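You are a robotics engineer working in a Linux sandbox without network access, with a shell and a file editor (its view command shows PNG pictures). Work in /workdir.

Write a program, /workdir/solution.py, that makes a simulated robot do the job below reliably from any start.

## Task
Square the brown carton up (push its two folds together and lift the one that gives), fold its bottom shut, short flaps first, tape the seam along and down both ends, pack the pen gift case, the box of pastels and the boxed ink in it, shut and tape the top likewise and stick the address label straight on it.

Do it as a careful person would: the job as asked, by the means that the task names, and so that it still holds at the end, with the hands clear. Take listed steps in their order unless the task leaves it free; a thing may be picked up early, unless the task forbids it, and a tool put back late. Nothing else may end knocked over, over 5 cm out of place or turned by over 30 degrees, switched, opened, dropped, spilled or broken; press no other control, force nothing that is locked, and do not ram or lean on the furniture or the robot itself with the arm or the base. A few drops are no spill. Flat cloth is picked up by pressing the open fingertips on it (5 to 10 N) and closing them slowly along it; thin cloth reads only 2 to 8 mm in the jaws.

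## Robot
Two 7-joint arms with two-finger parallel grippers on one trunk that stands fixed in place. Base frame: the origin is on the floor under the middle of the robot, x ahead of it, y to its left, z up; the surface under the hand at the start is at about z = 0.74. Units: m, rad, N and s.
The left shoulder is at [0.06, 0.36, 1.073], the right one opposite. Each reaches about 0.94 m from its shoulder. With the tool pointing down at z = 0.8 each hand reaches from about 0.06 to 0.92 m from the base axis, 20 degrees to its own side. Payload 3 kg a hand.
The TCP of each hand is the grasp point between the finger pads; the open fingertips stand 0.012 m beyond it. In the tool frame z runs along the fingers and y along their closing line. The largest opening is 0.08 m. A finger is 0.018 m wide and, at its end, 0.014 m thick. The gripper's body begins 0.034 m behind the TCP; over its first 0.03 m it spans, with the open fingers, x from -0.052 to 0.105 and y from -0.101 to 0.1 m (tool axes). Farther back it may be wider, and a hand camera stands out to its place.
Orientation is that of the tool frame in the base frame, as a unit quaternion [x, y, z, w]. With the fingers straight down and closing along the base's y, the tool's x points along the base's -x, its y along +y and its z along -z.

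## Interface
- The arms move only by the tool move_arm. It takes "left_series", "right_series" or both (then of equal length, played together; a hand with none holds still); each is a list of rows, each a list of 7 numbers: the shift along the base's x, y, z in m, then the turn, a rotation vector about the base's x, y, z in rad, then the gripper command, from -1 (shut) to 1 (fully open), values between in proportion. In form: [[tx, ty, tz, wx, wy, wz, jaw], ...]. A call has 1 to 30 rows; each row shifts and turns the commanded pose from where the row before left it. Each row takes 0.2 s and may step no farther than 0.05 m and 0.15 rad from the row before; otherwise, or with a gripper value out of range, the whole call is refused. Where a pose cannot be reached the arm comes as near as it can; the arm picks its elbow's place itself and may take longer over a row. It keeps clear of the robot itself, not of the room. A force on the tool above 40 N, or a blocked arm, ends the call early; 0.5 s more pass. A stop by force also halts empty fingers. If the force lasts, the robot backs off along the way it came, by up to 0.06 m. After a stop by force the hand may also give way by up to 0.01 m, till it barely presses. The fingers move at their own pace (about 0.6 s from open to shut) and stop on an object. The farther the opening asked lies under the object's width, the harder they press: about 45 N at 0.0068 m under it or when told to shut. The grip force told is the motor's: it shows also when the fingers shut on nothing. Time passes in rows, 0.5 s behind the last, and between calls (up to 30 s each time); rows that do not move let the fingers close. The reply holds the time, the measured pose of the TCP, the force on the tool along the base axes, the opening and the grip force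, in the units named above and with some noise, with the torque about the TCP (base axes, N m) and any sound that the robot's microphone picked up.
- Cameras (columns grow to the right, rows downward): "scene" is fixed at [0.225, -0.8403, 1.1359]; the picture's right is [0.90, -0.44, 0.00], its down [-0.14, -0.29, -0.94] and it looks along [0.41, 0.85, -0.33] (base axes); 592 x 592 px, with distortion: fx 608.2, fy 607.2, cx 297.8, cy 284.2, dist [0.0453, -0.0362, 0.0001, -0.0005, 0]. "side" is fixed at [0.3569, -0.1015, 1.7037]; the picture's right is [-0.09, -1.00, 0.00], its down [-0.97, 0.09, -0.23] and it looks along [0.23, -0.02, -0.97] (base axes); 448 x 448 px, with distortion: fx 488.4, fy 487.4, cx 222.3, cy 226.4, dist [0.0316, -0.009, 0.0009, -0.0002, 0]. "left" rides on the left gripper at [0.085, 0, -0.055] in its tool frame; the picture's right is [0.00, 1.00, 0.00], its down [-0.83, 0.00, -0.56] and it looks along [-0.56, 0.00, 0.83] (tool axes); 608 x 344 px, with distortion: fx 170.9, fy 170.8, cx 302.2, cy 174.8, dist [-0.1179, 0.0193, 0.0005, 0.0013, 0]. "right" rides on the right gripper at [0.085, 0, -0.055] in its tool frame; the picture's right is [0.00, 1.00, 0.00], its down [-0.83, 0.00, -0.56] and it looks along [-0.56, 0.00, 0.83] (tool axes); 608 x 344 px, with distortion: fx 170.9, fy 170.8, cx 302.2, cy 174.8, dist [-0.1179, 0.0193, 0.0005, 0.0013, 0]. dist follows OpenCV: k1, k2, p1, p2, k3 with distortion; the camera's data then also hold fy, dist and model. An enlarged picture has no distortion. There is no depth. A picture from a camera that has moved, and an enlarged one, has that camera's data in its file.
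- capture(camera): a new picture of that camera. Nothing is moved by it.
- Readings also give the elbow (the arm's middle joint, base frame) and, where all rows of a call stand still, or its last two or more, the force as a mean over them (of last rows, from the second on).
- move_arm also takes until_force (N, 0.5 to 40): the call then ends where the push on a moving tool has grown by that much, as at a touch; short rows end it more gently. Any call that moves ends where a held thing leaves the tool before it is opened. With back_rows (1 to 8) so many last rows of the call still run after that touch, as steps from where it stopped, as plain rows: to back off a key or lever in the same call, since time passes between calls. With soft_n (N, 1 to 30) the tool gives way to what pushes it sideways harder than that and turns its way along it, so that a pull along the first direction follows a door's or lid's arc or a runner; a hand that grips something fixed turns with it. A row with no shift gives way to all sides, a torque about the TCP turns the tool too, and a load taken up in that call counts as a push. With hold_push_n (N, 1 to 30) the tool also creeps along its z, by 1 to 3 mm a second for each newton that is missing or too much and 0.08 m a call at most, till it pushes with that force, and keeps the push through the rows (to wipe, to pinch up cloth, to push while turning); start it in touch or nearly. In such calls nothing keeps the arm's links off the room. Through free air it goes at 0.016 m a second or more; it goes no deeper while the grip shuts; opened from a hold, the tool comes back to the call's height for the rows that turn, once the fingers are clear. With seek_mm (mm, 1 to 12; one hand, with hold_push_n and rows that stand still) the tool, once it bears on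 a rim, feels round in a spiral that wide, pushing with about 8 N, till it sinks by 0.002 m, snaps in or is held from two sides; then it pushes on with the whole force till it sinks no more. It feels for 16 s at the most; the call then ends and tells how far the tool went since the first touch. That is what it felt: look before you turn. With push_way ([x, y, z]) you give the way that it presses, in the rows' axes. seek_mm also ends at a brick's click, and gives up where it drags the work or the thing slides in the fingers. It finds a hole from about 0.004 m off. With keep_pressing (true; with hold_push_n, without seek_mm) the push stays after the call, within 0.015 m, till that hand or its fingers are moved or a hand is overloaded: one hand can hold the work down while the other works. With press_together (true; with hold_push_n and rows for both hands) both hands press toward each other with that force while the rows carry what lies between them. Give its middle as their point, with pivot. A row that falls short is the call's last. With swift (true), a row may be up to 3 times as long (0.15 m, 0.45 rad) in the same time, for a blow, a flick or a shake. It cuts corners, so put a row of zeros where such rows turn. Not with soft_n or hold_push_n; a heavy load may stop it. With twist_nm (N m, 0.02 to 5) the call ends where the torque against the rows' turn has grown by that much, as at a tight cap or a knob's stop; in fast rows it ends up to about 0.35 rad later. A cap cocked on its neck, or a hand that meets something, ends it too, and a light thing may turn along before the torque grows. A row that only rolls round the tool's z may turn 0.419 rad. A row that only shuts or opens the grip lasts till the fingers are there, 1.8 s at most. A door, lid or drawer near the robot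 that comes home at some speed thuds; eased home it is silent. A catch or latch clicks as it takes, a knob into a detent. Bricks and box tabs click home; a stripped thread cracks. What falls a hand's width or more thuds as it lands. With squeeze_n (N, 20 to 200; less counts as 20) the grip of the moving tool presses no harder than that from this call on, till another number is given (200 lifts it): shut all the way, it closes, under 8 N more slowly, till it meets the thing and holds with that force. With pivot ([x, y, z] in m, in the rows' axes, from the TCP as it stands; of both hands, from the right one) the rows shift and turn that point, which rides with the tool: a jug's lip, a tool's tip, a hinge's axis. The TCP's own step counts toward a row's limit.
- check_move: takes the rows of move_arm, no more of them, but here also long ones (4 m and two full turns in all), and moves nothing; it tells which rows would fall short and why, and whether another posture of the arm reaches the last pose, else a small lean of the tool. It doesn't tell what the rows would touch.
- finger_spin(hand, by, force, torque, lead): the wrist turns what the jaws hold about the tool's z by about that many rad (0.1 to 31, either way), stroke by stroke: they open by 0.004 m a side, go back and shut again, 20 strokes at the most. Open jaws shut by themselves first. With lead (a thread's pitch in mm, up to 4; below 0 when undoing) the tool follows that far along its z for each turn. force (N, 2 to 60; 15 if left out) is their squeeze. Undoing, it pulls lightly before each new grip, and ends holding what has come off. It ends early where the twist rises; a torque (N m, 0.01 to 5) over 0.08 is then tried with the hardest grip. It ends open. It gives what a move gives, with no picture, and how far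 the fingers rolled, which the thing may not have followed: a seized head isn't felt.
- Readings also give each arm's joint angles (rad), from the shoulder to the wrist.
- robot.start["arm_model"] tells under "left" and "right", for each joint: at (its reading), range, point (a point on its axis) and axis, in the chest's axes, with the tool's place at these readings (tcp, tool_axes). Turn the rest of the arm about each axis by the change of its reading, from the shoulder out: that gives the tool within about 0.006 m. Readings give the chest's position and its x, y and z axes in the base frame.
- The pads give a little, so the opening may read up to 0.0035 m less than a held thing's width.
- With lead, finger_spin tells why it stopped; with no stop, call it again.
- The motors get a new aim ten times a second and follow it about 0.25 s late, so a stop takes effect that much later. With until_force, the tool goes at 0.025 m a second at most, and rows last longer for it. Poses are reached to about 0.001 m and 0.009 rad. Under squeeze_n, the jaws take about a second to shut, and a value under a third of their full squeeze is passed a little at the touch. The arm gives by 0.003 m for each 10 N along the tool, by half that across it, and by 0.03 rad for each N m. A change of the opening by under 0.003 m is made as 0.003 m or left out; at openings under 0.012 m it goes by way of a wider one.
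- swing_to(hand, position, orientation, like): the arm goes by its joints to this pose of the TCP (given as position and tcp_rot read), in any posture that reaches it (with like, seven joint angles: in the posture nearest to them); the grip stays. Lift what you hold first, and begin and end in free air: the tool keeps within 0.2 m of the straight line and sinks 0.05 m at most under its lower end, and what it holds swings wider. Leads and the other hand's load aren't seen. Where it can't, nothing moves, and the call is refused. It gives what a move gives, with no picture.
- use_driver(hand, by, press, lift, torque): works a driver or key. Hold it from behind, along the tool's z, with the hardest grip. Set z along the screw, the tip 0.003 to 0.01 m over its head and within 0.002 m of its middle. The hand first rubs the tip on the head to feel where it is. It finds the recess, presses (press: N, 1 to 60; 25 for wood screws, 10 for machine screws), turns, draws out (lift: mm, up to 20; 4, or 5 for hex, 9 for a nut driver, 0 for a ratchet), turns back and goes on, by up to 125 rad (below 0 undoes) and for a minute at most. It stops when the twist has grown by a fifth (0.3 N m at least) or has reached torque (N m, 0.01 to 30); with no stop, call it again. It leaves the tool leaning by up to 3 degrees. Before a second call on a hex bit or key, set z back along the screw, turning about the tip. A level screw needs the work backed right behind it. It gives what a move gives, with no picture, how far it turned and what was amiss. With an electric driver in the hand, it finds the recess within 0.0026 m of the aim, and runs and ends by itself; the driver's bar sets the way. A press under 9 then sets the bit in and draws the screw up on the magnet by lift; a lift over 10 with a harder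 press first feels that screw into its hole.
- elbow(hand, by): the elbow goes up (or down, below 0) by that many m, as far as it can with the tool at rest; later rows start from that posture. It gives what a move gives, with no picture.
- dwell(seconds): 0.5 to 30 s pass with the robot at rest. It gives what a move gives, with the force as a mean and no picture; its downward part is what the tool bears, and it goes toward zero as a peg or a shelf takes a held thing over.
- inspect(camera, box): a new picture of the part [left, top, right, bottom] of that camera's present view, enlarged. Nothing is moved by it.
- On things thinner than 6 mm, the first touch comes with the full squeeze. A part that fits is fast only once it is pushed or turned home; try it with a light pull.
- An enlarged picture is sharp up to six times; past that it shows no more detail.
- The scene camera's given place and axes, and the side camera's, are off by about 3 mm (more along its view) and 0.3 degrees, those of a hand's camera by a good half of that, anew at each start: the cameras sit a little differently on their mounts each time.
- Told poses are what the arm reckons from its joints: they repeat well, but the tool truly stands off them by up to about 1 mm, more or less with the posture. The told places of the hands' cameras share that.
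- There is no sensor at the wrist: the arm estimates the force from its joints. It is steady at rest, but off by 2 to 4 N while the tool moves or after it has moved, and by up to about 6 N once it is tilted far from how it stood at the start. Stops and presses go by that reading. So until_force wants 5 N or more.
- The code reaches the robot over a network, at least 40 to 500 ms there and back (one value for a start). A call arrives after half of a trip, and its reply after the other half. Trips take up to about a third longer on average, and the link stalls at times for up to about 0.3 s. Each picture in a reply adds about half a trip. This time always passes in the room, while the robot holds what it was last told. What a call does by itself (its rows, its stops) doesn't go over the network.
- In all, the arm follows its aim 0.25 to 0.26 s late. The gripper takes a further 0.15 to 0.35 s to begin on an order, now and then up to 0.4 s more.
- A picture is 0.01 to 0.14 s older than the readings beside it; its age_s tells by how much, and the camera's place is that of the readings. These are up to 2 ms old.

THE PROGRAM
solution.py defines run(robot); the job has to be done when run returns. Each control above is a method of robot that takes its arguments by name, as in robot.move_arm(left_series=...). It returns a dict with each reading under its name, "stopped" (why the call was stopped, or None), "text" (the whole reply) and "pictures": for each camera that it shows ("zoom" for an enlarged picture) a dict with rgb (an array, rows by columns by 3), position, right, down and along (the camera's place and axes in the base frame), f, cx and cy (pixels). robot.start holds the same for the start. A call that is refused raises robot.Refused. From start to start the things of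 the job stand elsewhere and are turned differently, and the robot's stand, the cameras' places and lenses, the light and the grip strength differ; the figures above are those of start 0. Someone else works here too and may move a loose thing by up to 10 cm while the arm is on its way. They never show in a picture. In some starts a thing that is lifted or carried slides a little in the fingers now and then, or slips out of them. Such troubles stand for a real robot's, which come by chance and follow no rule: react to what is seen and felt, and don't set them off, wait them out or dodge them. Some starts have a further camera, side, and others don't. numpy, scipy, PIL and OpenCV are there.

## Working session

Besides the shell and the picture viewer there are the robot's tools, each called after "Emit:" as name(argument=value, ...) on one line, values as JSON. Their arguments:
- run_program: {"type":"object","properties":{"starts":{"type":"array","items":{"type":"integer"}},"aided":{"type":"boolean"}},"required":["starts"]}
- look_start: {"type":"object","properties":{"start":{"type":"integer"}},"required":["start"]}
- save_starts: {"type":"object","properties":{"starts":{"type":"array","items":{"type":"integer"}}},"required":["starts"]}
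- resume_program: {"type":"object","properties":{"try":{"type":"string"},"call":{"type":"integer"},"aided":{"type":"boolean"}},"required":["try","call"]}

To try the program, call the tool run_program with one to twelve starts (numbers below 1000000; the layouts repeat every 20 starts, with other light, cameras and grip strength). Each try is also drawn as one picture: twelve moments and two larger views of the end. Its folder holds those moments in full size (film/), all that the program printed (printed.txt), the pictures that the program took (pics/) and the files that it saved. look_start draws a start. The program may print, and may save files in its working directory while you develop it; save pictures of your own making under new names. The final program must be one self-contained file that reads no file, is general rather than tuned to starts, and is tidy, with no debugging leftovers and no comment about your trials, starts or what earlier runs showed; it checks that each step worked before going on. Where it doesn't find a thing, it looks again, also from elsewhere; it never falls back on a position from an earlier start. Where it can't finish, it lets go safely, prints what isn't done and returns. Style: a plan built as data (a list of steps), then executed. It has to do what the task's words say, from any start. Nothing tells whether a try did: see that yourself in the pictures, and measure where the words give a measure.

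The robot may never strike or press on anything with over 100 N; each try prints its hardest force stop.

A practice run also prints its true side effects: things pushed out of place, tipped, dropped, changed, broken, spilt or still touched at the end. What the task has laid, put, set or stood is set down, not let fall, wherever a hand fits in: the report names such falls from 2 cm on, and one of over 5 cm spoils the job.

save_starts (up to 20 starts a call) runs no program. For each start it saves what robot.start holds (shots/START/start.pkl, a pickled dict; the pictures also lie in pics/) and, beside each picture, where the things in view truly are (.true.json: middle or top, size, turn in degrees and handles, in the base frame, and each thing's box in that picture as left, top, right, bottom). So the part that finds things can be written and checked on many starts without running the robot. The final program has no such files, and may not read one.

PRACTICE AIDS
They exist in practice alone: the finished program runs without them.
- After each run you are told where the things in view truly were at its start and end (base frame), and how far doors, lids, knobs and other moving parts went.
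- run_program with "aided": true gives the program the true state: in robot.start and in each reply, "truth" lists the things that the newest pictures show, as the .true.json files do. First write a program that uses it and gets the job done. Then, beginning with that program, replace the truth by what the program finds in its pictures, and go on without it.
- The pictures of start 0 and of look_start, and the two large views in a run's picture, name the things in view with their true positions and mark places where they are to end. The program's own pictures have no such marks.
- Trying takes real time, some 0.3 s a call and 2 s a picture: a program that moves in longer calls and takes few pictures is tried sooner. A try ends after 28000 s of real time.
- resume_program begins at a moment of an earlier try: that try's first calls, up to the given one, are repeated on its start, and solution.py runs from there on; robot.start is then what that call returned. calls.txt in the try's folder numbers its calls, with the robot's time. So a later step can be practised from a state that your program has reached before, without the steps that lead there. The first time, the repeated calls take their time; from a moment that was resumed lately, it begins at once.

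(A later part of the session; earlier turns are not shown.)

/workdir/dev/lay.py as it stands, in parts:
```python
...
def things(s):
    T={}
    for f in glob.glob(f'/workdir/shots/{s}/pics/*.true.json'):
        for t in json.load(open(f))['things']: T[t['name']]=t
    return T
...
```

```bash
cd /workdir; cat dev/st.py
```

```text
from lib import *
from scipy.optimize import least_squares
TZ=0.74; TB=0.0032
class Box:
    def __init__(s,M,R,th): s.M=M; s.R=R; s.th=th; s.a,s.b,s.c=R.T
    def __repr__(s): return f"M{s.M.round(3)} a{s.a.round(2)} b{s.b.round(2)} th{s.th:.1f}"
def boxfit(b):
    T={n:t for n,t in b.truth.items() if n in b.fresh}
    def model(x,R0):
        R=Rot.from_rotvec(x[3:6]).as_matrix()@R0; th=x[6]; e=V(np.cos(th),np.sin(th),0); n=V(np.sin(th),-np.cos(th),0); r=[]
        W={'front':(-0.07*e,-Y),'back':(0.07*e,Y),'left':(-0.105*X,-n),'right':(0.105*X,n)}
        for w,(p,o) in W.items():
            k='brown carton' if w=='front' else w+' wall'
            if k in T: r+=list(x[:3]+R@(p+o*0.0016)-T[k]['centre'])
            if k in T and 'now' in T[k]: r.append(0.1*(th-rad(T[k]['now'] if w!='back' else 180-T[k]['now'])))
            for end,sg in(('top',-1),('bottom',1)):
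                k=f'{w} {end} flap'
                if k in T:
                    f=rad(T[k]['now']); h=0.048 if w in('front','back') else 0.0445
                    r+=list(x[:3]+R@(p+o*0.0016+Z*sg*h)-T[k]['pivot'])
                    r+=list(0.5*(x[:3]+R@(p+o*0.0016+Z*sg*h+0.035*(Z*sg*np.cos(f)-o*np.sin(f)))-T[k]['centre']))
        return np.array(r+[1e-6*x[6]]*7)
    best=None
    for R0 in Rot.create_group('O').as_matrix():
        o=least_squares(model,[.5,-.3,.8,0,0,0,1.5],args=(R0,),max_nfev=30)
        if 0<o.x[6]<3.14 and(best is None or o.cost<best[0]): best=(o.cost,o.x,R0)
        if best and best[0]<2e-5: break
    c,x,R0=best; B=Box(x[:3],Rot.from_rotvec(x[3:6]).as_matrix()@R0,deg(x[6])); b.p('   box',B,f'{c:.0e}'); return B
def at(p,R,q,w=None): return (np.asarray(p)-R@V(*q),R,w)
def flat(b):
    c=b.truth['brown carton']; a=rad(c['yaw']); u=V(np.cos(a),np.sin(a),0); A=V(*c['centre'])-0.105*u; A[2]=TZ; return A,u,np.cross(Z,u)
def drag(b,A1,yaw):
    A,u,v=flat(b); u1=V(np.cos(rad(yaw)),np.sin(rad(yaw)),0)
    P=A+0.175*u; P1=V(A1[0],A1[1],TZ)+0.175*u1; R=tool(-Z,-v); R1=tool(-Z,-np.cross(Z,u1))
    b.go(right=[(P+0.12*Z,R,0.08),(P+0.03*Z,)],tag='over')
    b.go(right=(P+0.01*Z,),v=0.004,until_force=7,tag='touch'); z=b.cmd['right'][0][2]-0.001
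    P[2]=P1[2]=z
    b.go(right=[(P,),((P+P1)/2,Rot.from_matrix([R,R1]).mean().as_matrix())],v=0.006,w=0.04,tag='drag'); b.carton()
    b.go(right=(P1,R1),v=0.006,w=0.04,tag='drag')
    b.go(right=(P1+0.1*Z,),tag='up'); b.carton()
def snap_open(b):
    A,u,v=flat(b)
    RL=rv(v,-9)@tool(-Z,-u); RR=rv(v,-10)@tool(-Z,u); tip=(0,0,0.012)
    pL=at(A-0.016*u+0.004*Z,RL,tip)[0]; pR=at(A+0.366*u+0.0035*Z,RR,tip)[0]
    b.go(left=(pL+V(0,0,.12),RL,0.05),right=(pR+V(0,0,.12),RR,0.05))
    b.go(left=(pL+0.002*Z,),right=(pR,),v=0.02)
    b.go(left=(pL-0.01*Z,),v=0.002,until_force=6)
    b.go(left=(b.cmd['left'][0]+0.014*u,),right=(pR-0.014*u,),v=0.003,tag='in')
    p0=b.cmd['right'][0].copy(); arc=lambda th:p0+0.14*((np.cos(rad(th))-1)*u+(np.sin(rad(th))-np.sin(rad(2)))*Z)
    b.go(right=(arc(12),),v=0.002,tag='up'); b.carton()
    b.go(left=(b.cmd['left'][0]-0.005*u,),right=(arc(12)+0.005*u,),v=0.003,tag='ease'); b.carton()
    b.go(right=[(arc(t)+0.005*u,) for t in(18,24,30,35)],v=0.008,tag='arc'); b.carton()
    b.go(right=[(arc(t)+0.009*u,) for t in(28,22,15)]+[(arc(15)+0.03*u,)],v=0.008,tag='rel'); b.carton()
def overbend(b,thmax=147):
    A,u,v=flat(b); th0=11
    q=(-0.0105,0,-0.018); lean=lambda t:np.interp(t,[40,85],[10,35]); RR=lambda l:rv(v,-l)@tool(-Z,u)
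    Cf=lambda uA,th:A+(uA+0.21+0.14*np.cos(rad(th)))*u+(2*TB+0.14*np.sin(rad(th)))*Z
    def corner(uA,th,du=0,dz=0): return at(Cf(uA,th)+du*u+dz*Z,RR(lean(th)),q)
    b.go(right=[corner(0,th0,0.02,0.01),corner(0,th0,0.008)],v=0.01,tag='seat')
    b.go(right=corner(0,th0,-0.02),v=0.003,until_force=7,tag='seat'); b.carton()
    d=(b.cmd['right'][0]-corner(0,th0)[0])@u; b.p('d',d); A=A+d*u
    pL,RL=b.cmd['left']; LQ=(-0.008,0,0.009); tipL=pL+RL@V(*LQ)
    b.go(right=corner(0,th0,-0.006),v=0.003,tag='load')
    sh=lambda t:np.interp(t,[44,64],[0,0.11])
    left=lambda t:at(tipL+sh(t)*u+np.interp(t,[32,44,60,76],[0,0.003,0.004,0.012])*Z,rv(v,-np.interp(t,[44,60,76],[9,14,34]))@tool(-Z,-u),LQ)
    for ths in((15,20,26,32),(38,44,50),(56,60,64,70),(76,81,86)):
        b.go(right=[corner(sh(t),t,-0.005) for t in ths],left=[left(t) for t in ths],v=0.01,tag=f'to{ths[-1]}'); b.carton()
    u0=sh(86); KQ=(-0.052,0,-0.05)
    k=b.cmd['right'][0]+b.cmd['right'][1]@V(*KQ)-Cf(u0,86); b.p('k',k@u,k[2])
    def cube(th,dz): return at(Cf(u0,th)+(k@u+0.003)*u+dz*Z,RR(np.interp(th,[104,135],[35,56])),KQ)
    b.go(right=cube(86,-0.005),v=0.003,tag='press'); b.carton()
    b.go(left=[(b.cmd['left'][0]-0.015*u+0.01*Z,),(b.cmd['left'][0]-0.04*u+0.12*Z,),(b.cmd['left'][0]-0.2*u+0.2*Z,)],v=0.02,tag='left off'); b.show('',['right']); b.carton()
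    for ths in((92,98,104),(110,116,122)):
        b.go(right=[cube(t,np.interp(t,[97,115],[-0.005,-0.001])) for t in ths],v=0.008,w=0.06,tag=f'to{ths[-1]}'); b.carton()
    stop(b,u)
def stop(b,u,hold=0):
    e=lambda t:0.14*(np.cos(rad(t))*u+np.sin(rad(t))*Z)
    p=b.cmd['right'][0]-e(125)
    b.go(right=[(p+e(t),) for t in(130,135,140,145)],v=0.003,until_force=10,tag='stop'); b.carton()
    if hold: b.wait(hold)
    p=b.cmd['right'][0]-e(135); b.p('cube z',(b.cmd['right'][0]+b.cmd['right'][1]@V(-0.052,0,-0.05))[2]-TZ-2*TB-0.099)
    for ths in((130,124,118),(112,106,100),(95,90)):
        b.go(right=[(p+e(t)-0.001*Z,) for t in ths],v=0.008,tag=f'back{ths[-1]}'); b.carton()
    b.go(right=(b.cmd['right'][0]+0.01*Z,),v=0.003,tag='lift'); b.carton()
    b.go(right=[(b.cmd['right'][0]+0.02*Z+0.01*u,),(b.cmd['right'][0]+0.08*Z+0.1*u,tool(-Z,u))],v=0.02,tag='off'); b.carton()
TQ=(-0.0075,0,0.0105)
def wallpose(P,n,d,t=40,w=0.05):
    R=tool(-(n*np.cos(rad(t))+d*np.sin(rad(t))),n*np.sin(rad(t))-d*np.cos(rad(t))); return at(P,R,TQ,w)
def gauge(b):
    B=boxfit(b); u=B.a*np.sign(-B.a[1]); M=B.M.copy(); M[2]=TZ
    if abs(B.th-90)>20: raise Abort
    def P(g,up=0): return dict(left=wallpose(M-(0.1082+g)*u+(0.13+up)*Z,-u,Z,45),right=wallpose(M+(0.1082+g)*u+(0.045+up)*Z,u,Z,45))
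    b.go(**P(0.05,0.12),tag='gauge'); b.go(**P(0.025),v=0.012); b.go(**P(0.0),v=0.003,tag='gauged'); b.carton()
    b.go(**P(0.02),v=0.01); b.go(**P(0.04,0.08)); b.carton()
def flip(b,phi,off,sgn=-1,pre=0.005,to=None):
    """quarter turn about the long axis; sgn -1: the near side goes up"""
    B=boxfit(b); u=B.a*np.sign(-B.a[1]); u[2]=0; u/=np.linalg.norm(u); v=np.cross(Z,u); M=B.M
    half=lambda w:max(abs(w@B.b)*0.0732,0)+(0.118 if w@B.c<0 or not b.shut else 0.052)*abs(w@B.c)
    d0=rv(u,-sgn*phi)@Z
    def P(g,ang=0,M1=M):
        Q=rv(u,sgn*ang); return {h:wallpose(M1+Q@(off[0]*v+off[1]*Z)+s*(0.1082+g)*u,s*u,Q@d0) for h,s in(('left',-1),('right',1))}
    b.go(**P(0.03,0,M+0.08*Z),tag='near'); b.go(**P(0.012),v=0.01)
    b.go(**P(-0.01),v=0.002,until_force=6,tag='clamp')
    g=np.mean([(b.cmd[h][0]-P(0)[h][0])@u*s for h,s in(('left',-1),('right',1))]); b.p('g',g); g-=pre
    b.go(**P(g),v=0.002,tag='hold'); b.carton()
    b.snap('clamp',at=M+0.05*Z,size=0.6)
    def lift(ang):
        Q=rv(u,sgn*ang); dn=Q.T@(-Z); return V(M[0],M[1],TZ+half(dn))
    b.go(**P(g,0,M+0.02*Z),v=0.005,tag='lift'); boxfit(b)
    if to is not None:
        M=V(to[0],to[1],M[2]); b.go(**P(g,0,M+0.02*Z),v=0.01,tag='shift'); boxfit(b)
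    for a0 in(0,30,60):
        ways=[P(g,a,lift(a)+0.015*Z) for a in np.arange(5,31,5)+a0]
        b.go(left=[x['left'] for x in ways],right=[x['right'] for x in ways],v=0.02,w=0.11,tag='turn'); B1=boxfit(b)
        if abs(B1.M[2]-lift(a0+30)[2]-0.015)>0.02: raise Abort
    b.go(**P(g,90,lift(90)+0.0005*Z),v=0.004,tag='down'); b.carton()
    b.snap('down',at=M+0.05*Z,size=0.6)
    b.go(**P(0.02,90,lift(90)),v=0.005,tag='open'); b.go(**P(0.05,90,lift(90)+0.1*Z),tag='up'); b.carton(); boxfit(b)

def guard(f):
    def run(robot):
        b=Bot(robot); b.cam('scene'); b.shut=False
        try: f(b)
        except Exception as e: b.p('ABORT',__import__('traceback').format_exc()[-500:] if not isinstance(e,Abort) else ''); b.snap('abort',at=V(0.5,-0.3,0.85),size=0.7)
    return run
def wp(P,n,d,t,w=0.05):
    """tips on a wall with outward normal n, the hand raised by t toward d, camera on the d side"""
    c,s=np.cos(rad(t)),np.sin(rad(t)); R=tool(-(n*c+d*s),-n*s+d*c); return at(P,R,(0.008,0,0.0115),w)
def flip2(b,off,roll0,shut=0,sgn=-1,N=7,to=None,t=0,w=0.025):
    """off: clamp axis (v,z) from the middle; roll0: camera's angle from up, + toward far"""
    B=boxfit(b); u=B.a*np.sign(-B.a[1]); u[2]=0; u/=np.linalg.norm(u); v=np.cross(Z,u); M=B.M
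    half=lambda w:abs(w@B.b)*0.0732+(0.118 if w@B.c<0 or not shut else 0.052)*abs(w@B.c)
    d0=rv(u,-roll0)@Z
    def P(gl,gr,ang=0,M1=M):
        Q=rv(u,sgn*ang); A=M1+Q@(off[0]*v+off[1]*Z)
        return dict(left=wallpose(A-(0.1082+gl)*u,-u,Z,42,0.0),right=at(A+(0.1082+gr)*u,tool(-u,Q@d0),(0,0,0.012),w))
    b.go(**P(0.03,0.03,0,M+0.12*Z),tag='near'); b.go(**P(0.012,0.012),v=0.015)
    b.go(**P(-0.01,-0.01),v=0.002,until_force=6,tag='clamp')
    gl,gr=[(b.cmd[h][0]-P(0,0)[h][0])@u*s for h,s in(('left',-1),('right',1))]; b.p('g',gl,gr); gl-=0.00045*N; gr-=0.00045*N
    b.go(**P(gl,gr),v=0.002,tag='hold')
    lift=lambda ang:V(M[0],M[1],TZ+half(rv(u,sgn*ang).T@(-Z)))
    b.go(**P(gl,gr,0,M+0.02*Z),v=0.005,tag='lift'); b.cam('left'); boxfit(b)
    if to is not None:
        M=V(to[0],to[1],M[2]); b.go(**P(gl,gr,0,M+0.02*Z),v=0.01,tag='shift')
    for a0 in(0,45):
        ways=[P(gl,gr,a,lift(a)+0.02*Z) for a in np.arange(5,46,5)+a0]
        b.go(left=[x['left'] for x in ways],right=[x['right'] for x in ways],v=0.02,w=0.11,tag='turn'); b.snap('turn',at=M+0.05*Z,size=0.6); B1=boxfit(b)
        if abs(B1.M[2]-lift(a0+45)[2]-0.02)>0.02: raise Abort
    b.go(**P(gl,gr,90,lift(90)),v=0.004,tag='down')
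    b.go(**P(0.02,0.02,90,lift(90)),v=0.005,tag='open'); b.go(**P(0.05,0.05,90,lift(90)+0.15*Z),tag='up'); b.snap('down',at=M+0.05*Z,size=0.6); boxfit(b)
from arm import Arm, arms
ARMS=arms(15)
def swing(b,h,pose,seed):
    p,R=pose[:2]; q,e,m=ARMS[h].ik(p,R,seed); b.p('swing',h,q.round(2),f'{e:.3f} {m:.2f}')
    b.note(b.r.swing_to(hand=h,position=[float(x) for x in p],orientation=[float(x) for x in Rot.from_matrix(R).as_quat()],like=[float(x) for x in q]))
    b.cmd[h]=b.pose(h); b.p('   got',np.round(b.last[h+'_joint angles'],2),b.last['stopped'])
def joints(b): b.p('   q',*[np.round(b.last[h+'_joint angles'],2) for h in('left','right')])
QL=V(0.69,0.81,0.1,1.92,2.27,1.24,0.27); QR=V(-0.3,0.4,-0.5,2.2,1.2,1.7,0.3)
def flip3(b,off,roll0,shut=0,sgn=-1,N=6,to=None,t=0,w=0.03,enter=False):
    B=boxfit(b); u=B.a*np.sign(-B.a[1]); u[2]=0; u/=np.linalg.norm(u); v=np.cross(Z,u); M=B.M
    half=lambda w:abs(w@B.b)*0.0732+(0.118 if w@B.c<0 or not shut else 0.052)*abs(w@B.c)
    d0=rv(u,-roll0)@Z
    def P(g,ang=0,M1=M):
        Q=rv(u,sgn*ang); A=M1+Q@(off[0]*v+off[1]*Z)
        return {h:wp(A+s*(0.1082+g)*u,s*u,Q@d0,t,w) for h,s in(('left',-1),('right',1))}
    if enter:
        top=P(0.04,0,V(M[0],M[1],0.98)); swing(b,'left',top['left'],QL); swing(b,'right',top['right'],QR)
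    b.go(**P(0.03,0,M+0.12*Z),tag='near'); b.go(**P(0.012),v=0.015); joints(b)
    b.go(**P(-0.01),v=0.002,until_force=6,tag='clamp')
    g=np.mean([(b.cmd[h][0]-P(0)[h][0])@u*s for h,s in(('left',-1),('right',1))]); b.p('g',g); g-=0.00045*N
    b.go(**P(g),v=0.002,tag='hold')
    lift=lambda ang:V(M[0],M[1],TZ+half(rv(u,sgn*ang).T@(-Z)))
    b.go(**P(g,0,M+0.02*Z),v=0.005,tag='lift'); b.cam('left'); boxfit(b)
    if to is not None:
        M=V(to[0],to[1],M[2]); b.go(**P(g,0,M+0.02*Z),v=0.01,tag='shift')
    for a0 in(0,45):
        ways=[P(g,a,lift(a)+0.02*Z) for a in np.arange(5,46,5)+a0]
        b.go(left=[x['left'] for x in ways],right=[x['right'] for x in ways],v=0.02,w=0.11,tag='turn'); b.snap('turn',at=M+0.05*Z,size=0.6); B1=boxfit(b)
        if abs(B1.M[2]-lift(a0+45)[2]-0.02)>0.02: raise Abort
    b.go(**P(g,90,lift(90)),v=0.004,tag='down'); joints(b)
    b.go(**P(0.02,90,lift(90)),v=0.005,tag='open'); b.go(**P(0.05,90,lift(90)+0.15*Z),tag='up'); b.snap('down',at=M+0.05*Z,size=0.6); boxfit(b)
QDL=V(0.9,0.6,0,1.6,0,1.0,0.9); QDR=V(0,0,0,2.2,0,1.0,0)
def upframe(b):
    B=boxfit(b); u=B.a*np.sign(-B.a[1]); u[2]=0; u/=np.linalg.norm(u); return B.M,u,np.cross(Z,u)
def shortp(M,u,v,phi,r=None,dv=-0.035,up=0):
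    r=r or np.interp(phi,[0,90,135],[0.06,0.047,0.038]); c,s=np.cos(rad(phi)),np.sin(rad(phi)); out={}
    for h,sg in(('left',-1),('right',1)):
        P=M+sg*0.1066*u+0.0445*Z+r*(c*Z-sg*s*u)+0.0096*(sg*c*u+s*Z)+dv*v+up*Z
        out[h]=(P+sg*0.047*u+0.005*Z,tool(-Z,-v),0.08)
    return out
def both(ps): return {h:[p[h] for p in ps] for h in ps[0]}
def longp(M,u,v,phi,up=0,lam=25,du=0.055,r=0.055):
    c,s=np.cos(rad(phi)),np.sin(rad(phi)); out={}
    tau=np.interp(phi,[40,65],[18,0]); w=np.interp(phi,[35,60,90],[0.08,0.052,0.036])
    for h,sg in(('left',-1),('right',1)):
        P=M+sg*du*u+sg*(0.0716-r*s+0.0016*c)*v+(0.048+r*c+0.0016*s+up)*Z
        R=rv(u,-sg*tau)@rv(v,sg*lam)@tool(-Z,sg*u); y=np.sign(R[:,1]@v)*sg
        out[h]=at(P,R,(0,y*w/2,0.0115),w)
    return out
def longq(M,u,v,phi,up=0,du=0.04,lam=(20,25)):
    c,s=np.cos(rad(phi)),np.sin(rad(phi)); out={}; r=np.interp(phi,[0,90],[0.056,0.044])
    for h,sg,l in(('left',-1,lam[0]),('right',1,lam[1])):
        P=M+sg*du*u+sg*(0.0716-r*s+0.0076*c)*v+(0.048+r*c+0.0076*s+up)*Z
        out[h]=at(P,rv(u,-sg*l)@tool(-Z,sg*v),(-0.003,0,0.0055),0.08)
    return out
def holdp(M,u,v,phi,U=-0.06,up=0,lam=8,r=0.052):
    c,s=np.cos(rad(phi)),np.sin(rad(phi)); w=2*(0.0716-r*s+0.0016*c)
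    return at(M+U*u+(0.048+r*c+0.0016*s+up)*Z,rv(v,-lam)@tool(-Z,-u),(0,0,0.012),min(w,0.08))
def ingun(al,cam=1,gx=0.055,gz=0.003):
    """tool pose in the gun's frame; cam +1: camera toward the roll"""
    s,c=np.sin(rad(al)),np.cos(rad(al)); return V(gx,0,gz),tool(V(s,0,-c),cam*V(c,0,s))
def gunpose(r,T,psi,G):
    s,c=np.sin(rad(psi)),np.cos(rad(psi)); Rg=Gf(-(s*T+c*Z),-(c*T-s*Z)); return r+Rg@(G[0]-ROLLER),Rg@G[1]
def tapeway(C,T,top):
    P=lambda a,z:V(C[0],C[1],top)+a*T+z*Z
    return [(P(-0.12,-0.055),-50),(P(-0.12,0),-45),(P(-0.108,0.012),-25),(P(0,0.012),-20),(P(0.108,0.012),10),(P(0.12,0),40),(P(0.12,-0.055),55),(P(0.12,-0.055),30)]
def takegun(b,G,pre=True):
    b.cam('right'); b.truth.setdefault('blue tape gun',__import__('lay').things(15)['blue tape gun'])
    if pre: b.go(right=(b.cmd['right'][0]+0.03*Z-0.08*Y,))
    for k in range(3):
        o,g=gun_true(b); Rg=rv(Z,g['yaw']); p=o+Rg@G[0]; R=Rg@G[1]; b.p('gun',o,g['yaw'])
        b.go(right=[(p+(0.2 if k==0 else 0.08)*Z,R,0.06),(p-0.06*R[:,2],)],tag='gun'); b.go(right=(p,),v=0.01); b.grip('right',0,n=6)
        if b.go(right=(p+0.05*Z,),v=0.01)['stopped']: b.cam('right'); continue
        b.go(right=(p+0.25*Z,),tag='lifted'); return
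def hops(b,h,pose,seed,zmin=0.95,step=0.7):
    a=ARMS[h]; q1,e,m=a.ik(*pose[:2],seed); q0=np.array(b.last[h+'_joint angles']); n=int(np.abs(q1-q0).max()/step)+1
    for k in range(1,n):
        q=q0+(q1-q0)*k/n; p,R=a.fk(q)[:2]; p[2]=max(p[2],zmin); b.p('via',p.round(2))
        try: swing(b,h,(p,R),q)
        except b.r.Refused: b.p('refused')
    swing(b,h,pose,q1)
def lookp(c,E,tilt=35):
    d=E-c; d[2]=0; d/=np.linalg.norm(d); R=tool(-Z+np.tan(rad(tilt))*d,-d); return (c-R@V(0.085,0,-0.055),R)
def dirs(be): u=V(np.cos(rad(be)),np.sin(rad(be)),0); return u,np.cross(Z,u)
def frameT(b,be=205):
    B=boxfit(b); u=B.a*np.sign(B.a@dirs(be)[0]); u[2]=0; u/=np.linalg.norm(u); b.p('   bearing',round(deg(np.arctan2(u[1],u[0]))%360,1)); return B.M,u,np.cross(Z,u)
def pinchturn(b,M,u,v,to,be):
    P=lambda M,u,v,up=0,w=0.05:(M+0.1066*u+(0.0445+0.07-0.015+up)*Z,tool(-Z,-v),w)
    b.go(right=[P(M,u,v,0.06),P(M,u,v)],v=0.02,tag='on'); b.grip('right',0,n=6,squeeze_n=20); b.cam('right'); b.carton()
    M1=V(to[0],to[1],M[2]); a0=deg(np.arctan2(u[1],u[0]))%360
    b.go(right=[P(M+(M1-M)*t,*dirs(a0+(be-a0)*t),0.002,0) for t in np.linspace(0,1,6)],v=0.008,w=0.06,tag='turn'); b.cam('right'); b.carton()
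    b.go(right=P(M1,*dirs(be),0,0)); b.grip('right',0.04,squeeze_n=200); b.go(right=P(M1,*dirs(be),0.08,0.04)); b.cam('right'); b.carton()
def shorts(b,M,u,v,top=160,hold=0):
    P=lambda *a,**k:shortp(M,u,v,*a,**k)
    b.go(**P(-15,up=0.08),tag='over'); b.go(**P(-12),v=0.02,tag='beside'); joints(b)
    b.go(**both([P(a) for a in np.arange(0,136,9)]),v=0.01,tag='to135')
    b.go(**both([P(a) for a in np.linspace(140,top,5)]),v=0.002,until_force=10,tag='more'); b.cam('left'); b.carton()
    if hold: b.wait(hold)
    b.go(**both([P(a) for a in np.arange(135,39,-12)]+[P(0,up=0.08)]),v=0.015,tag='back'); b.cam('left'); b.carton()
def longs(b,M,u,v,a0=-15):
    P=lambda *a,**k:longq(M,u,v,*a,**k)
    top=P(a0,up=0.08,du=0.08); b.go(**top,tag='over'); joints(b)
    b.go(**P(a0,up=0.04)); b.go(**P(a0),v=0.01,tag='beside'); joints(b)
    b.go(**both([P(a) for a in np.arange(a0+5,91,5)]),v=0.008,w=0.05,tag='to90'); b.cam('left'); b.carton(); joints(b); b.wait(8)
    b.go(**both([P(a) for a in np.arange(80,29,-10)]+[P(20,up=0.06),P(0,up=0.08,du=0.1)]),v=0.015,tag='off'); b.cam('left'); b.carton()
def pinchlong(b,M,u,v,to,be,h='right'):
    sg=1 if h=='right' else -1
    P=lambda M,u,v,up=0,w=0.05:(M+sg*0.0716*v+(0.048+0.07-0.018+up)*Z,tool(-Z,u),w)
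    b.go(**{h:[P(M,u,v,0.06),P(M,u,v)]},v=0.02,tag='on'); b.grip(h,0,n=6,squeeze_n=20)
    M1=V(to[0],to[1],M[2]); a0=deg(np.arctan2(u[1],u[0]))%360
    b.go(**{h:[P(M+(M1-M)*t,*dirs(a0+(be-a0)*t),0.0,0) for t in np.linspace(0,1,6)]},v=0.008,w=0.06,tag='turn'); b.cam(h); boxfit(b); b.carton()
    b.grip(h,0.04,squeeze_n=200); b.go(**{h:P(M1,*dirs(be),0.08,0.04)}); b.cam(h); b.carton()
def holdT(M,u,v,phi,U,up=0,lam=8,r=0.052):
    c,s=np.cos(rad(phi)),np.sin(rad(phi)); w=2*(0.0716-r*s+0.0016*c)
    return at(M+U*u+(0.048+r*c+0.0016*s+up)*Z,rv(v,lam*np.sign(U))@tool(-Z,u),(0,0,0.012),min(w,0.08))
def takegun2(b,G):
    for k in range(3):
        o,g=gun_true(b); Rg=rv(Z,g['yaw']); p=o+Rg@G[0]; R=Rg@G[1]; b.p('gun',o,g['yaw'])
        b.go(right=[(p+(0.2 if k==0 else 0.08)*Z,R,0.06),(p+0.05*Z,)],tag='gun'); b.go(right=(p,),v=0.01); b.grip('right',0,n=6)
        if b.go(right=(p+0.03*Z,),v=0.006)['stopped'] or b.go(right=(p+0.2*Z,),v=0.01,tag='lifted')['stopped']: b.cam('right'); continue
        return
def getgun(b,G,goal,**kw):
    for k in range(4):
        if not(0.018<b.last['right_opening']<0.026 and b.last['right_grasp_force']>10):
            p=b.cmd['right'][0]
            b.go(right=(V(.45,-.55,1.02),DOWN,0.06),**kw); b.cam('right')
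            o,g=gun_true(b); Rg=rv(Z,g['yaw']); p=o+Rg@G[0]; R=Rg@G[1]; b.p('gun',o,g['yaw'],g['tilt'])
            if g['tilt']>5: raise Abort
            b.go(right=[(p+0.1*Z,R,0.06),(p+0.04*Z,)],tag='gun',**kw); b.go(right=(p,),v=0.01,**kw); b.grip('right',0,n=6)
            if b.go(right=(p+0.02*Z,),v=0.006,**kw)['stopped'] or b.go(right=(p+0.1*Z,),v=0.015,tag='lifted',**kw)['stopped']: b.wait(1); continue
        if b.go(right=goal,v=0.02,w=0.08,tag='upright',**kw)['stopped']: b.wait(1); continue
        return
def putgun(b,G,o,yaw):
    Rg=rv(Z,yaw); p=o+Rg@G[0]; R=Rg@G[1]
    b.go(right=(p+0.12*Z,R,0),v=0.02,w=0.08,tag='gun over'); b.go(right=(p+0.012*Z,),v=0.015)
    b.go(right=(p-0.006*Z,),v=0.003,until_force=6,tag='gun down'); b.grip('right',0.06); b.go(right=(p+0.15*Z,)); b.cam('right'); g=b.truth['blue tape gun']; b.p('gun',g['handles'],g['yaw'],g['tilt'])
def flipv(b,be,off,roll0,sgn,t0=0,t1=0,N=6,w=0.04,enter=False,to=None):
    """quarter turn about v; off: (u,z) of the clamp from the middle; sgn +1: the robot's side goes down"""
    B=boxfit(b); v=B.b*np.sign(B.b@dirs(be)[1]); v[2]=0; v/=np.linalg.norm(v); u=np.cross(v,Z); M=B.M
    half=lambda d:abs(d@B.a)*0.1082+(0.118 if d@B.c<0 else 0.0496)*abs(d@B.c)
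    d0=rv(v,roll0)@Z
    def P(g,ang=0,M1=M):
        Q=rv(v,sgn*ang); A=M1+Q@(off[0]*u+off[1]*Z)
        return {h:wp(A+s*(0.0732+g)*v,s*v,Q@d0,t0+(t1-t0)*ang/90,w) for h,s in(('left',-1),('right',1))}
    if enter:
        top=P(0.04,0,V(M[0],M[1],1.0)); swing(b,'left',top['left'],QL); swing(b,'right',top['right'],QR)
    b.go(**P(0.025,0,M+0.06*Z),tag='near'); b.go(**P(0.012),v=0.015); joints(b)
    b.go(**P(-0.01),v=0.002,until_force=6,tag='clamp')
    g=np.mean([(b.cmd[h][0]-P(0)[h][0])@v*s for h,s in(('left',-1),('right',1))]); b.p('g',g); g-=0.00045*N
    b.go(**P(g),v=0.002,tag='hold')
    lift=lambda ang:V(M[0],M[1],TZ+half(rv(v,sgn*ang).T@(-Z)))
    b.go(**P(g,0,M+0.02*Z),v=0.005,tag='lift'); b.cam('left'); boxfit(b)
    if to is not None:
        M=V(to[0],to[1],M[2]); b.go(**P(g,0,M+0.02*Z),v=0.01,tag='shift')
    for a0 in(0,45):
        ways=[P(g,a,lift(a)+0.02*Z) for a in np.arange(5,46,5)+a0]
        b.go(**both(ways),v=0.02,w=0.11,tag='turn'); b.cam('left'); B1=boxfit(b)
        if abs(B1.M[2]-lift(a0+45)[2]-0.02)>0.02: raise Abort
    b.go(**P(g,90,lift(90)),v=0.004,tag='down'); joints(b); b.snap('down',at=M,size=0.9)
    b.go(**P(0.02,90,lift(90)),v=0.005,tag='open'); b.go(**P(0.03,90,lift(90)+0.07*Z),tag='up'); b.cam('left'); boxfit(b); b.carton()
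def near_yaw(y,ref,per): return y+per*round((ref-y)/per)
def movegood(b,name,to,z=0.772,h='left'):
    b.cam(h); t=b.truth[name]; R=down(near_yaw(t['yaw'],0,90)); p=V(*t['centre'][:2],z); q=V(*to,z)
    b.go(**{h:[(V(*p[:2],1.0),R,0.08),(p+0.05*Z,)]}); b.go(**{h:(p,)},v=0.012); b.grip(h,0,n=7,squeeze_n=20)
    b.go(**{h:[(p+0.05*Z,),(q+0.05*Z,),(q+0.004*Z,)]},v=0.015); b.go(**{h:(q-0.005*Z,)},v=0.002,until_force=5,tag='set'); b.grip(h,0.08); b.go(**{h:(V(*to,1.0),)},squeeze_n=200)
def flapq(M,u,v,phi,side,up=0,du=0.04,lam=(20,20),r=None):
    c,s=np.cos(rad(phi)),np.sin(rad(phi)); out={}; r=r or np.interp(abs(phi),[0,90],[0.056,0.046]); e=0.0076*side
    for h,sg,l in(('left',-1,lam[0]),('right',1,lam[1])):
        P=M+sg*du*u+sg*(0.0716-r*s+e*c)*v+(0.048+r*c+e*s+up)*Z
        out[h]=at(P,rv(u,-sg*l)@tool(-Z,sg*v),(-0.003*side,0,0.0055),0.08)
    return out
def splay(b,M,u,v,to=-95,hold=3):
    P=lambda a,**k:flapq(M,u,v,a,-1,**k)
    b.go(**P(14,up=0.08),tag='over'); b.go(**P(14),v=0.012,tag='inside')
    b.go(**both([P(a) for a in np.linspace(8,to,20)]),v=0.008,tag='out'); b.cam('left'); b.carton(); b.wait(hold); b.snap('splay',at=M,size=0.6)
    b.go(**both([P(a) for a in np.linspace(to+10,-30,6)]+[P(-25,up=0.1,du=0.08)]),v=0.012,tag='off'); b.cam('left'); b.carton()
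def pack(b,name,off,above,pitch,a,s,be,zt,pick_be):
    b.go(left=(V(0.42,0.0,1.0),DOWN,0.08)); b.cam('left'); t=b.truth[name]; L,W,H=t['size']; M,u,v=frameT(b)
    y=near_yaw(t['yaw'],pick_be,180 if off else 90); d=dirs(y)[0]; n=np.cross(Z,d)
    p=V(*t['centre'][:2],TZ+H+above)-off*d; R=rv(n,-pitch)@tool(-Z,d); w=min(W+0.02,0.08)
    b.go(left=[(p+0.15*Z,R,w),(p+0.03*Z,)],w=0.14); b.go(left=(p,),v=0.008,tag='on'); b.grip('left',0,n=7,squeeze_n=20)
    b.go(left=[(p+0.03*Z,),(V(*p[:2],1.0),)],v=0.015,tag='lift'); b.cam('left'); b.p(b.truth[name])
    q=M+a*u+s*v; q[2]=1.0; b0=deg(np.arctan2(u[1],u[0]))%360; R=tool(-Z,dirs(b0+be)[0])
    b.go(left=[((q+b.cmd['left'][0])/2,tool(-Z,dirs((y+b0+be)/2)[0])),(q,R)],v=0.02,tag='over'); joints(b); b.cam('left'); b.p(b.truth[name])
    q[2]=zt; b.go(left=(q+0.03*Z,),v=0.015); b.go(left=(q,),v=0.004,tag='down'); b.cam('left'); b.p(b.truth[name]); b.carton()
    b.grip('left',W+0.005); b.cam('left'); b.p(b.truth[name]); b.go(left=(q+0.03*Z,),v=0.008); b.go(left=(q+0.16*Z,),squeeze_n=200); b.snap('packed','left',at=M,size=0.3); b.carton()
    if be<-90: b.go(left=(q+0.19*Z,tool(-Z,dirs(b0-90)[0])))
def shortq(M,u,v,phi,dv=-0.035,up=0,lean=0):
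    r=np.interp(phi,[0,90,135],[0.06,0.043,0.038]); c,s=np.cos(rad(phi)),np.sin(rad(phi)); out={}; w=np.interp(phi,[10,65],[0.014,0.08])
    for h,sg in(('left',-1),('right',1)):
        P=M+sg*0.1066*u+0.0445*Z+r*(c*Z-sg*s*u)+0.0096*(sg*c*u+s*Z)+dv*v+up*Z
        R=rv(v,-lean*(sg>0)*np.interp(phi,[10,70],[1,0.5]))@tool(-Z,-v); y=-sg*np.sign(R[:,1]@u)
        out[h]=at(P,R,(0,y*(w/2+0.007),0.005),w)
    return out
def shorts2(b,M,u,v,top=160,hold=0,**k):
    P=lambda a,**kk:shortq(M,u,v,a,**k,**kk)
    b.go(**P(-15,up=0.08),tag='over'); b.go(**P(-12),v=0.02,tag='beside'); joints(b)
    b.go(**both([P(a) for a in np.arange(0,127,7)]),v=0.01,tag='to126')
    b.go(**both([P(a) for a in np.linspace(130,top,5)]),v=0.002,until_force=10,tag='more'); b.cam('left'); b.carton()
    if hold: b.go(**P(top)); b.wait(hold)
    b.go(**both([P(a) for a in np.arange(135,70,-12)]+[P(70,up=0.1)]),v=0.015,tag='back'); b.cam('left'); b.carton()
def scoop(M,u,v,phi,up=0,out=0,du=0.04,lam=(22,25)):
    if phi>=-22: return flapq(M,u,v,phi,1,up,du,lam)
    c,s=np.cos(rad(phi)),np.sin(rad(phi)); o={}
    for h,sg,l in(('left',-1,lam[0]),('right',1,lam[1])):
        P=M+sg*du*u+sg*(0.0716-0.07*s+0.0016*c+out)*v+(0.048+0.07*c+0.0016*s+up)*Z
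        o[h]=at(P,rv(u,-sg*l)@tool(-Z,sg*v),(-0.009,0,np.interp(phi,[-80,-22],[-0.018,-0.008])),0.08)
    return o
def longs2(b,M,u,v):
    P=lambda *a,**k:scoop(M,u,v,*a,**k)
    b.go(**P(-80,up=0.14,out=0.015),tag='over'); joints(b)
    b.go(**P(-80,out=0.012),v=0.015,tag='beside'); b.snap('beside',at=M,size=0.6)
    b.go(**both([P(a) for a in np.arange(-80,-39,4)]),v=0.004,tag='to-40'); b.cam('left'); b.carton()
    b.go(**both([P(a) for a in np.arange(-35,91,5)]),v=0.008,w=0.05,tag='to90'); b.cam('left'); b.carton(); joints(b); b.wait(8)
    b.go(**both([P(a) for a in np.arange(80,29,-10)]+[P(20,up=0.06),P(0,up=0.08,du=0.1)]),v=0.015,tag='off'); b.cam('left'); b.carton()
def scoop3(M,u,v,phi,up=0,out=0,du=0.04):
    c,s=np.cos(rad(phi)),np.sin(rad(phi)); o={}
    lam=np.interp(phi,[-80,-45,-15],[42,42,22]); r=np.interp(phi,[-80,-50,0,90],[0.058,0.056,0.056,0.046])
    for h,sg in(('left',-1),('right',1)):
        P=M+sg*du*u+sg*(0.0716-r*s+0.0076*c+out)*v+(0.048+r*c+0.0076*s+up)*Z
        o[h]=at(P,rv(u,-sg*lam)@tool(-Z,sg*v),(-0.003,0,0.0055),0.08)
    return o
```

```bash
cd /workdir; cat dev/arm.py dev/lay.py dev/see dev/clear.py; cat solution.py; ls runs | tail -60 | tr '\n' ' '
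```

```text
import numpy as np, pickle
from scipy.spatial.transform import Rotation as Rot
def rod(a,t):
    K=np.array([[0,-a[2],a[1]],[a[2],0,-a[0]],[-a[1],a[0],0]]); return np.eye(3)+np.sin(t)*K+(1-np.cos(t))*K@K
class Arm:
    def __init__(s,m,chest):
        s.q0=np.array(m['at']); s.lim=np.array(m['range']); s.pt=np.array(m['point'])+chest; s.ax=np.array(m['axis']); s.ax/=np.linalg.norm(s.ax,axis=1)[:,None]
        s.tcp=np.array(m['tcp'])+chest; s.R0=Rot.from_matrix(np.array(m['tool_axes']).T).as_matrix()
    def fk(s,q):
        R=np.eye(3); t=np.zeros(3); P=[];A=[]
        for i in range(7):
            P.append(R@s.pt[i]+t); A.append(R@s.ax[i]); Ri=rod(s.ax[i],q[i]-s.q0[i])
            t=R@(s.pt[i]-Ri@s.pt[i])+t; R=R@Ri
        return R@s.tcp+t,R@s.R0,np.array(P),np.array(A)
    def ik(s,p,R,q,n=60,rest=None):
        q=np.array(q,float); mid=s.lim.mean(1); half=(s.lim[:,1]-s.lim[:,0])/2
        for it in range(n):
            x,Rx,P,A=s.fk(q); e=np.r_[p-x,0.3*Rot.from_matrix(R@Rx.T).as_rotvec()]
            J=np.vstack([np.cross(A,x-P).T,0.3*A.T]); Jp=J.T@np.linalg.inv(J@J.T+1e-4*np.eye(6))
            u=(q-mid)/half; g=-0.6*u**7/half
            g[2]-=0.03*q[2]
            dq=Jp@e+(np.eye(7)-Jp@J)@g*(it<n-6); dq*=min(1,0.3/np.abs(dq).max())
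            q=np.clip(q+dq,s.lim[:,0],s.lim[:,1])
            if np.abs(dq).max()<2e-3 and np.linalg.norm(e)<1e-3: break
        x,Rx,P,A=s.fk(q); err=np.linalg.norm(np.r_[p-x,0.3*Rot.from_matrix(R@Rx.T).as_rotvec()])
        return q,err,np.minimum(q-s.lim[:,0],s.lim[:,1]-q).min()
    def track(s,q,poses):
        out=[]
        for p,R in poses:
            x,Rx,_,_=s.fk(q); a=Rot.from_matrix(R@Rx.T).as_rotvec(); n=int(max(np.linalg.norm(p-x)/0.06,np.linalg.norm(a)/0.25))+1
            worst=9
            for k in range(1,n+1):
                q,e,m=s.ik(x+(p-x)*k/n,Rot.from_rotvec(a*k/n).as_matrix()@Rx,q,25 if k<n else 60); worst=min(worst,m)
            out.append((q,e,worst))
        return out
def arms(start=0):
    d=pickle.load(open(f'/workdir/shots/{start}/start.pkl','rb'))
    return {h:Arm(d['arm_model'][h],np.array(d['chest position'])) for h in('left','right')}
def balls(a,q):
    p,R,P,A=a.fk(q); out=[]
    foot=lambda i,x:P[i]+A[i]*((x-P[i])@A[i])
    S=P[1]; E=foot(3,S); W=foot(5,E); J=foot(6,W)
    def seg(u,v,r,n): out.extend([np.r_[u+(v-u)*t,r] for t in np.linspace(0,1,n)])
    seg(S,E,.065,6); seg(E,W,.06,8); seg(W,J,.055,3); seg(J+0.03*-R[:,2],p-0.12*R[:,2],.047,4)
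    seg(p-0.07*R[:,2]-0.075*R[:,1],p-0.07*R[:,2]+0.075*R[:,1],.035,5); out.append(np.r_[p+R@[.093,0,-.072],.022]); out.append(np.r_[p,.02])
    return np.array(out)
def gap(b1,b2): return (np.linalg.norm(b1[:,None,:3]-b2[None,:,:3],axis=-1)-b1[:,None,3]-b2[None,:,3]).min()
import json,glob,numpy as np,cv2,sys
sys.path.insert(0,'/workdir/dev')
from ortho import load,project
def things(s):
    T={}
    for f in glob.glob(f'/workdir/shots/{s}/pics/*.true.json'):
        for t in json.load(open(f))['things']: T[t['name']]=t
    return T
if __name__=='__main__':
    tiles=[]
    res=0.004
    xs=np.arange(1.1,0.15,-res); ys=np.arange(0.55,-0.95,-res)
    Xg,Yg=np.meshgrid(xs,ys,indexing='ij'); P=np.stack([Xg,Yg,0*Xg+0.74],-1)
    for s in range(20):
        im=np.zeros(P.shape,'u1'); best=np.zeros(P.shape[:2])-9
        for n in('left','right'):
            c=load(f'/workdir/shots/{s}/pics/000_{n}.png'); uv,z=project(c,P); d=P-c['position']; r=np.hypot(d@c['right'],d@c['down'])/z
            ok=(z>0)&(r<2.3)&(uv[...,0]>0)&(uv[...,0]<607)&(uv[...,1]>0)&(uv[...,1]<343); sc=np.where(ok,-np.linalg.norm(d,axis=-1),-9)
            w=cv2.remap(c['rgb'],uv[...,0].astype('f4'),uv[...,1].astype('f4'),cv2.INTER_LINEAR); m=sc>best; im[m]=w[m]; best[m]=sc[m]
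        im=np.ascontiguousarray(im)
        px=lambda p:(int((0.55-p[1])/res),int((1.1-p[0])/res))
        for x in(0.3,0.5,0.7,0.9):
            for y in(-0.8,-0.6,-0.4,-0.2,0,0.2,0.4): cv2.circle(im,px((x,y)),2 if (x,y)!=(0.5,0) else 4,(255,255,0),-1)
        cv2.putText(im,str(s),(3,15),0,0.6,(255,255,255),2)
        tiles.append(im)
    out=np.vstack([np.hstack(tiles[i:i+4]) for i in range(0,20,4)]); cv2.imwrite('/workdir/tmp/v.png',out[...,::-1]); print(out.shape)
#!/bin/bash
# see [cols] [scale] [run]
R=${3:-$(ls -d /workdir/runs/* | tail -1)}
echo $R; cut -c1-260 $R/log.txt; grep -A12 Traceback $R/printed.txt
ls $R/s[0-9]*.png >/dev/null 2>&1 && python3 /workdir/dev/tile.py /workdir/tmp/v.png ${1:-$(ls $R/s[0-9]*.png | wc -l | awk '{print ($1>4)?4:$1}')} ${2:-0.75} $R/s[0-9]*.png
from st import *
def body(a,q):
    p,R,P,A=a.fk(q); out=[]
    foot=lambda i,x:P[i]+A[i]*((x-P[i])@A[i])
    S=P[1]; E=foot(3,S); W=foot(5,E); J=foot(6,W)
    def seg(u,v,r,n): out.extend([np.r_[u+(v-u)*t,r] for t in np.linspace(0,1,n)])
    seg(S,E,.065,5); seg(E-0.05*A[3],E+0.05*A[3],.06,3); F=foot(4,E); seg(F,W,.055,7); seg(W,W+0.06*A[5],.055,2); seg(W,J,.05,2); seg(J-0.015*R[:,2],p-0.13*R[:,2],.046,4)
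    seg(p-0.07*R[:,2]-0.07*R[:,1],p-0.07*R[:,2]+0.07*R[:,1],.033,5); out.append(np.r_[p+R@[.093,0,-.072],.02]); out.append(np.r_[p+R@[-.04,0,-.068],.02]); out.append(np.r_[p,.015])
    return np.array(out)
GUN=np.array([[-.045,0,0,.018],[-.01,0,0,.018],[.03,0,0,.018],[.13,.023,0.0,.056],[.234,-.039,0,.014],[.245,0.0,0,.014]])
def gunballs(pose,G):
    Rg=pose[1]@G[1].T; o=pose[0]-Rg@G[0]; return np.c_[o+GUN[:,:3]@Rg.T,GUN[:,3]]
def leaf(B,xL):
    d=B[:,:3]-[xL,0,0.74]; n=-d[:,0]*0.808+d[:,2]*0.589; t=d[:,0]*0.589+d[:,2]*0.808
    return (np.where(t>0.328,np.hypot(n,t-0.328),n)-B[:,3]).min()
def column(B,y=-0.36): return (np.hypot(B[:,0]-0.06,B[:,1]-y)-np.where(B[:,2]<0.88,0.078,0.065)-B[:,3])[B[:,2]<1.15].min()
def gap(b1,b2): return (np.linalg.norm(b1[:,None,:3]-b2[None,:,:3],axis=-1)-b1[:,None,3]-b2[None,:,3]).min()
import sys; sys.path.insert(0,'/workdir/dev')
from st import *
@guard
def run(b):
    b.cam('right'); M,u,v=frameT(b); C=V(M[0],M[1],0.8396); d=-u; n=np.cross(Z,d)
    def lab(tag): b.snap(tag,at=C+0.03*Z,size=0.3); t=b.truth['address label']; b.p('  label',((V(*t['centre'])-C)@np.stack([u,v,Z],1)).round(3),t['yaw'],t['tilt'],t['foot_top_z'],'address label' in b.fresh)
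    Lp=lambda a,z,th=42,w=None:(C+a*u+z*Z,tool(d*np.cos(rad(th))-Z*np.sin(rad(th)),n),w)
    Rp=lambda a,z,l=30,w=0.04:at(C+a*u+z*Z,rv(v,-l)@tool(-Z,-u),(0,0,0.012),w)
    b.go(right=(V(0.5,-0.42,1.05),))
    b.go(left=[(b.cmd['left'][0]+0.03*Z,),Lp(0.03,0.12)],v=0.015,tag='over'); lab('over'); joints(b)
    b.go(left=Lp(0.028,0.082),v=0.005); lab('tip')
    b.go(left=[Lp(0.04,0.066),Lp(0.052,0.048)],v=0.004); lab('half')
    b.go(left=[Lp(0.06,0.03),Lp(0.062,0.024)],v=0.004,tag='low'); lab('low')
    b.grip('left',0.008); lab('open'); b.go(left=Lp(0.08,0.026),v=0.003,tag='away'); lab('away')
    b.go(left=Lp(0.11,0.04),v=0.006); lab('more')
    b.go(left=Lp(0.14,0.12),v=0.015); lab('gone')
034_start15 035_start15 036_start15 037_start15 038_start15 039_start15 040_start15 041_start15 042_start15 043_start15 044_start15 045_start15 046_start15 047_start15 048_start15 049_start15 050_start15 051_start15 052_start15 053_start15 054_start15 055_start15 056_start15 057_start15 058_start15 059_start15 060_start15 061_start15 062_start15 063_start15 064_start15 065_start15 066_start15 067_start15 068_start15 069_start15 070_start15 071_start15 072_start15 073_start15 074_start15 075_start15 076_start15 077_start15 078_start15 079_start15 080_start15 081_start15 082_start15 083_start15 084_start15 085_start15 086_start15 087_start15 088_start15 089_start15 090_start15 091_start15 092_start15 093_start15 
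```

```bash
cd /workdir; for n in 07 08; do for d in runs/${n}*; do echo "$d $(wc -c < $d/solution.py) $(wc -l < $d/calls.txt) $(grep -o -m1 'tag=.[a-z0-9 ]*' $d/solution.py | tr '\n' ' ' | cut -c1-80)"; done; done; python3 -c "
import sys; sys.path.insert(0,'dev'); import lay
for n,t in lay.things(15).items(): print(n,{k:v for k,v in t.items() if k not in('name','box')})" | cut -c1-260
```

```text
runs/070_start15 938 148 tag='edge 
runs/071_start15 1068 164 tag='start 
runs/072_start15 1346 164 tag='left on tag='hold 
runs/073_start15 252 183 
runs/074_start15 262 215 
runs/075_start15 1084 253 tag='down 
runs/076_start15 1059 252 tag='down 
runs/077_start15 290 308 
runs/078_start15 222 277 
runs/079_start15 302 318 
runs/080_start15 298 341 
runs/081_start15 302 345 
runs/082_start15 301 345 
runs/083_start15 1381 353 tag='over 
runs/084_start15 897 371 tag='above 
runs/085_start15 2550 402 tag='touch 
runs/086_start15 1771 390 
runs/087_start15 1810 404 
runs/088_start15 1662 400 
runs/089_start15 1655 467 
brown carton {'centre': [0.477, -0.254, 0.742], 'size': [0.21, 0.096, 0.004], 'yaw': -92.0, 'tilt': 0, 'foot_top_z': [0.74, 0.743]}
pen gift case {'centre': [0.391, 0.054, 0.753], 'size': [0.155, 0.042, 0.026], 'yaw': -81.0, 'tilt': 0, 'foot_top_z': [0.74, 0.766]}
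brown carton inside {'top': [0.435, -0.253, 0.813], 'size': [0.198, 0.128], 'yaw': -92.0}
box of pastels {'centre': [0.493, 0.088, 0.752], 'size': [0.092, 0.052, 0.024], 'yaw': -50.0, 'tilt': 0, 'foot_top_z': [0.74, 0.764]}
boxed ink {'centre': [0.499, -0.033, 0.766], 'size': [0.048, 0.048, 0.052], 'yaw': 167.0, 'tilt': 0, 'foot_top_z': [0.74, 0.792]}
address label {'centre': [0.676, 0.021, 0.815], 'size': [0.076, 0.114, 0.0], 'yaw': -76.0, 'tilt': 0, 'foot_top_z': [0.814, 0.816]}
brown carton back top flap {'centre': [0.555, -0.398, 0.751], 'handles': [[0.582, -0.399, 0.751]], 'moves': 'turns', 'axis': [0.04, 1.0, 0.0], 'pivot': [0.52, -0.396, 0.751], 'now': 0.0, 'shut_open': [90.0, 0.0]}
brown carton right top flap {'centre': [0.55, -0.432, 0.744], 'handles': [[0.577, -0.434, 0.744]], 'moves': 'turns', 'axis': [-0.04, -1.0, 0.03], 'pivot': [0.514, -0.431, 0.744], 'now': -0.0, 'shut_open': [90.0, 0.0]}
brown carton back wall {'centre': [0.471, -0.394, 0.751], 'moves': 'turns', 'axis': [-1.0, 0.04, 0.0], 'pivot': [0.467, -0.499, 0.749], 'now': 178.0, 'shut_open': [90.0, 0.0]}
brown carton right wall {'centre': [0.47, -0.429, 0.744], 'moves': 'turns', 'axis': [-1.0, 0.04, 0.0], 'pivot': [0.473, -0.359, 0.743], 'now': 2.0, 'shut_open': [90.0, 0.0]}
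blue tape gun {'centre': [0.609, -0.6, 0.769], 'size': [0.307, 0.125, 0.058], 'yaw': 2.0, 'tilt': 0, 'foot_top_z': [0.74, 0.798], 'handles': [[0.516, -0.621, 0.769]]}
label feeder {'centre': [0.702, 0.027, 0.777], 'size': [0.12, 0.118, 0.075], 'yaw': -76.0, 'tilt': 0, 'foot_top_z': [0.74, 0.815]}
brown carton back bottom flap {'centre': [0.388, -0.391, 0.751], 'handles': [[0.359, -0.424, 0.751]], 'moves': 'turns', 'axis': [-0.04, -1.0, 0.0], 'pivot': [0.423, -0.392, 0.751], 'now': 0.0, 'shut_open': [90.0, 0.0]}
brown carton right bottom flap {'centre': [0.39, -0.426, 0.744], 'handles': [[0.364, -0.403, 0.743]], 'moves': 'turns', 'axis': [0.04, 1.0, -0.03], 'pivot': [0.426, -0.428, 0.744], 'now': -0.0, 'shut_open': [90.0, 0.0]}
brown carton front top flap {'centre': [0.561, -0.258, 0.742], 'handles': [[0.588, -0.259, 0.742]], 'moves': 'turns', 'axis': [-0.04, -1.0, 0.0], 'pivot': [0.525, -0.256, 0.742], 'now': 0.0, 'shut_open': [90.0, 0.0]}
carton leaflet {'centre': [0.791, -0.285, 0.873], 'size': [0.42, 0.193, 0.265], 'yaw': -90.0, 'tilt': 0, 'foot_top_z': [0.74, 1.005]}
```

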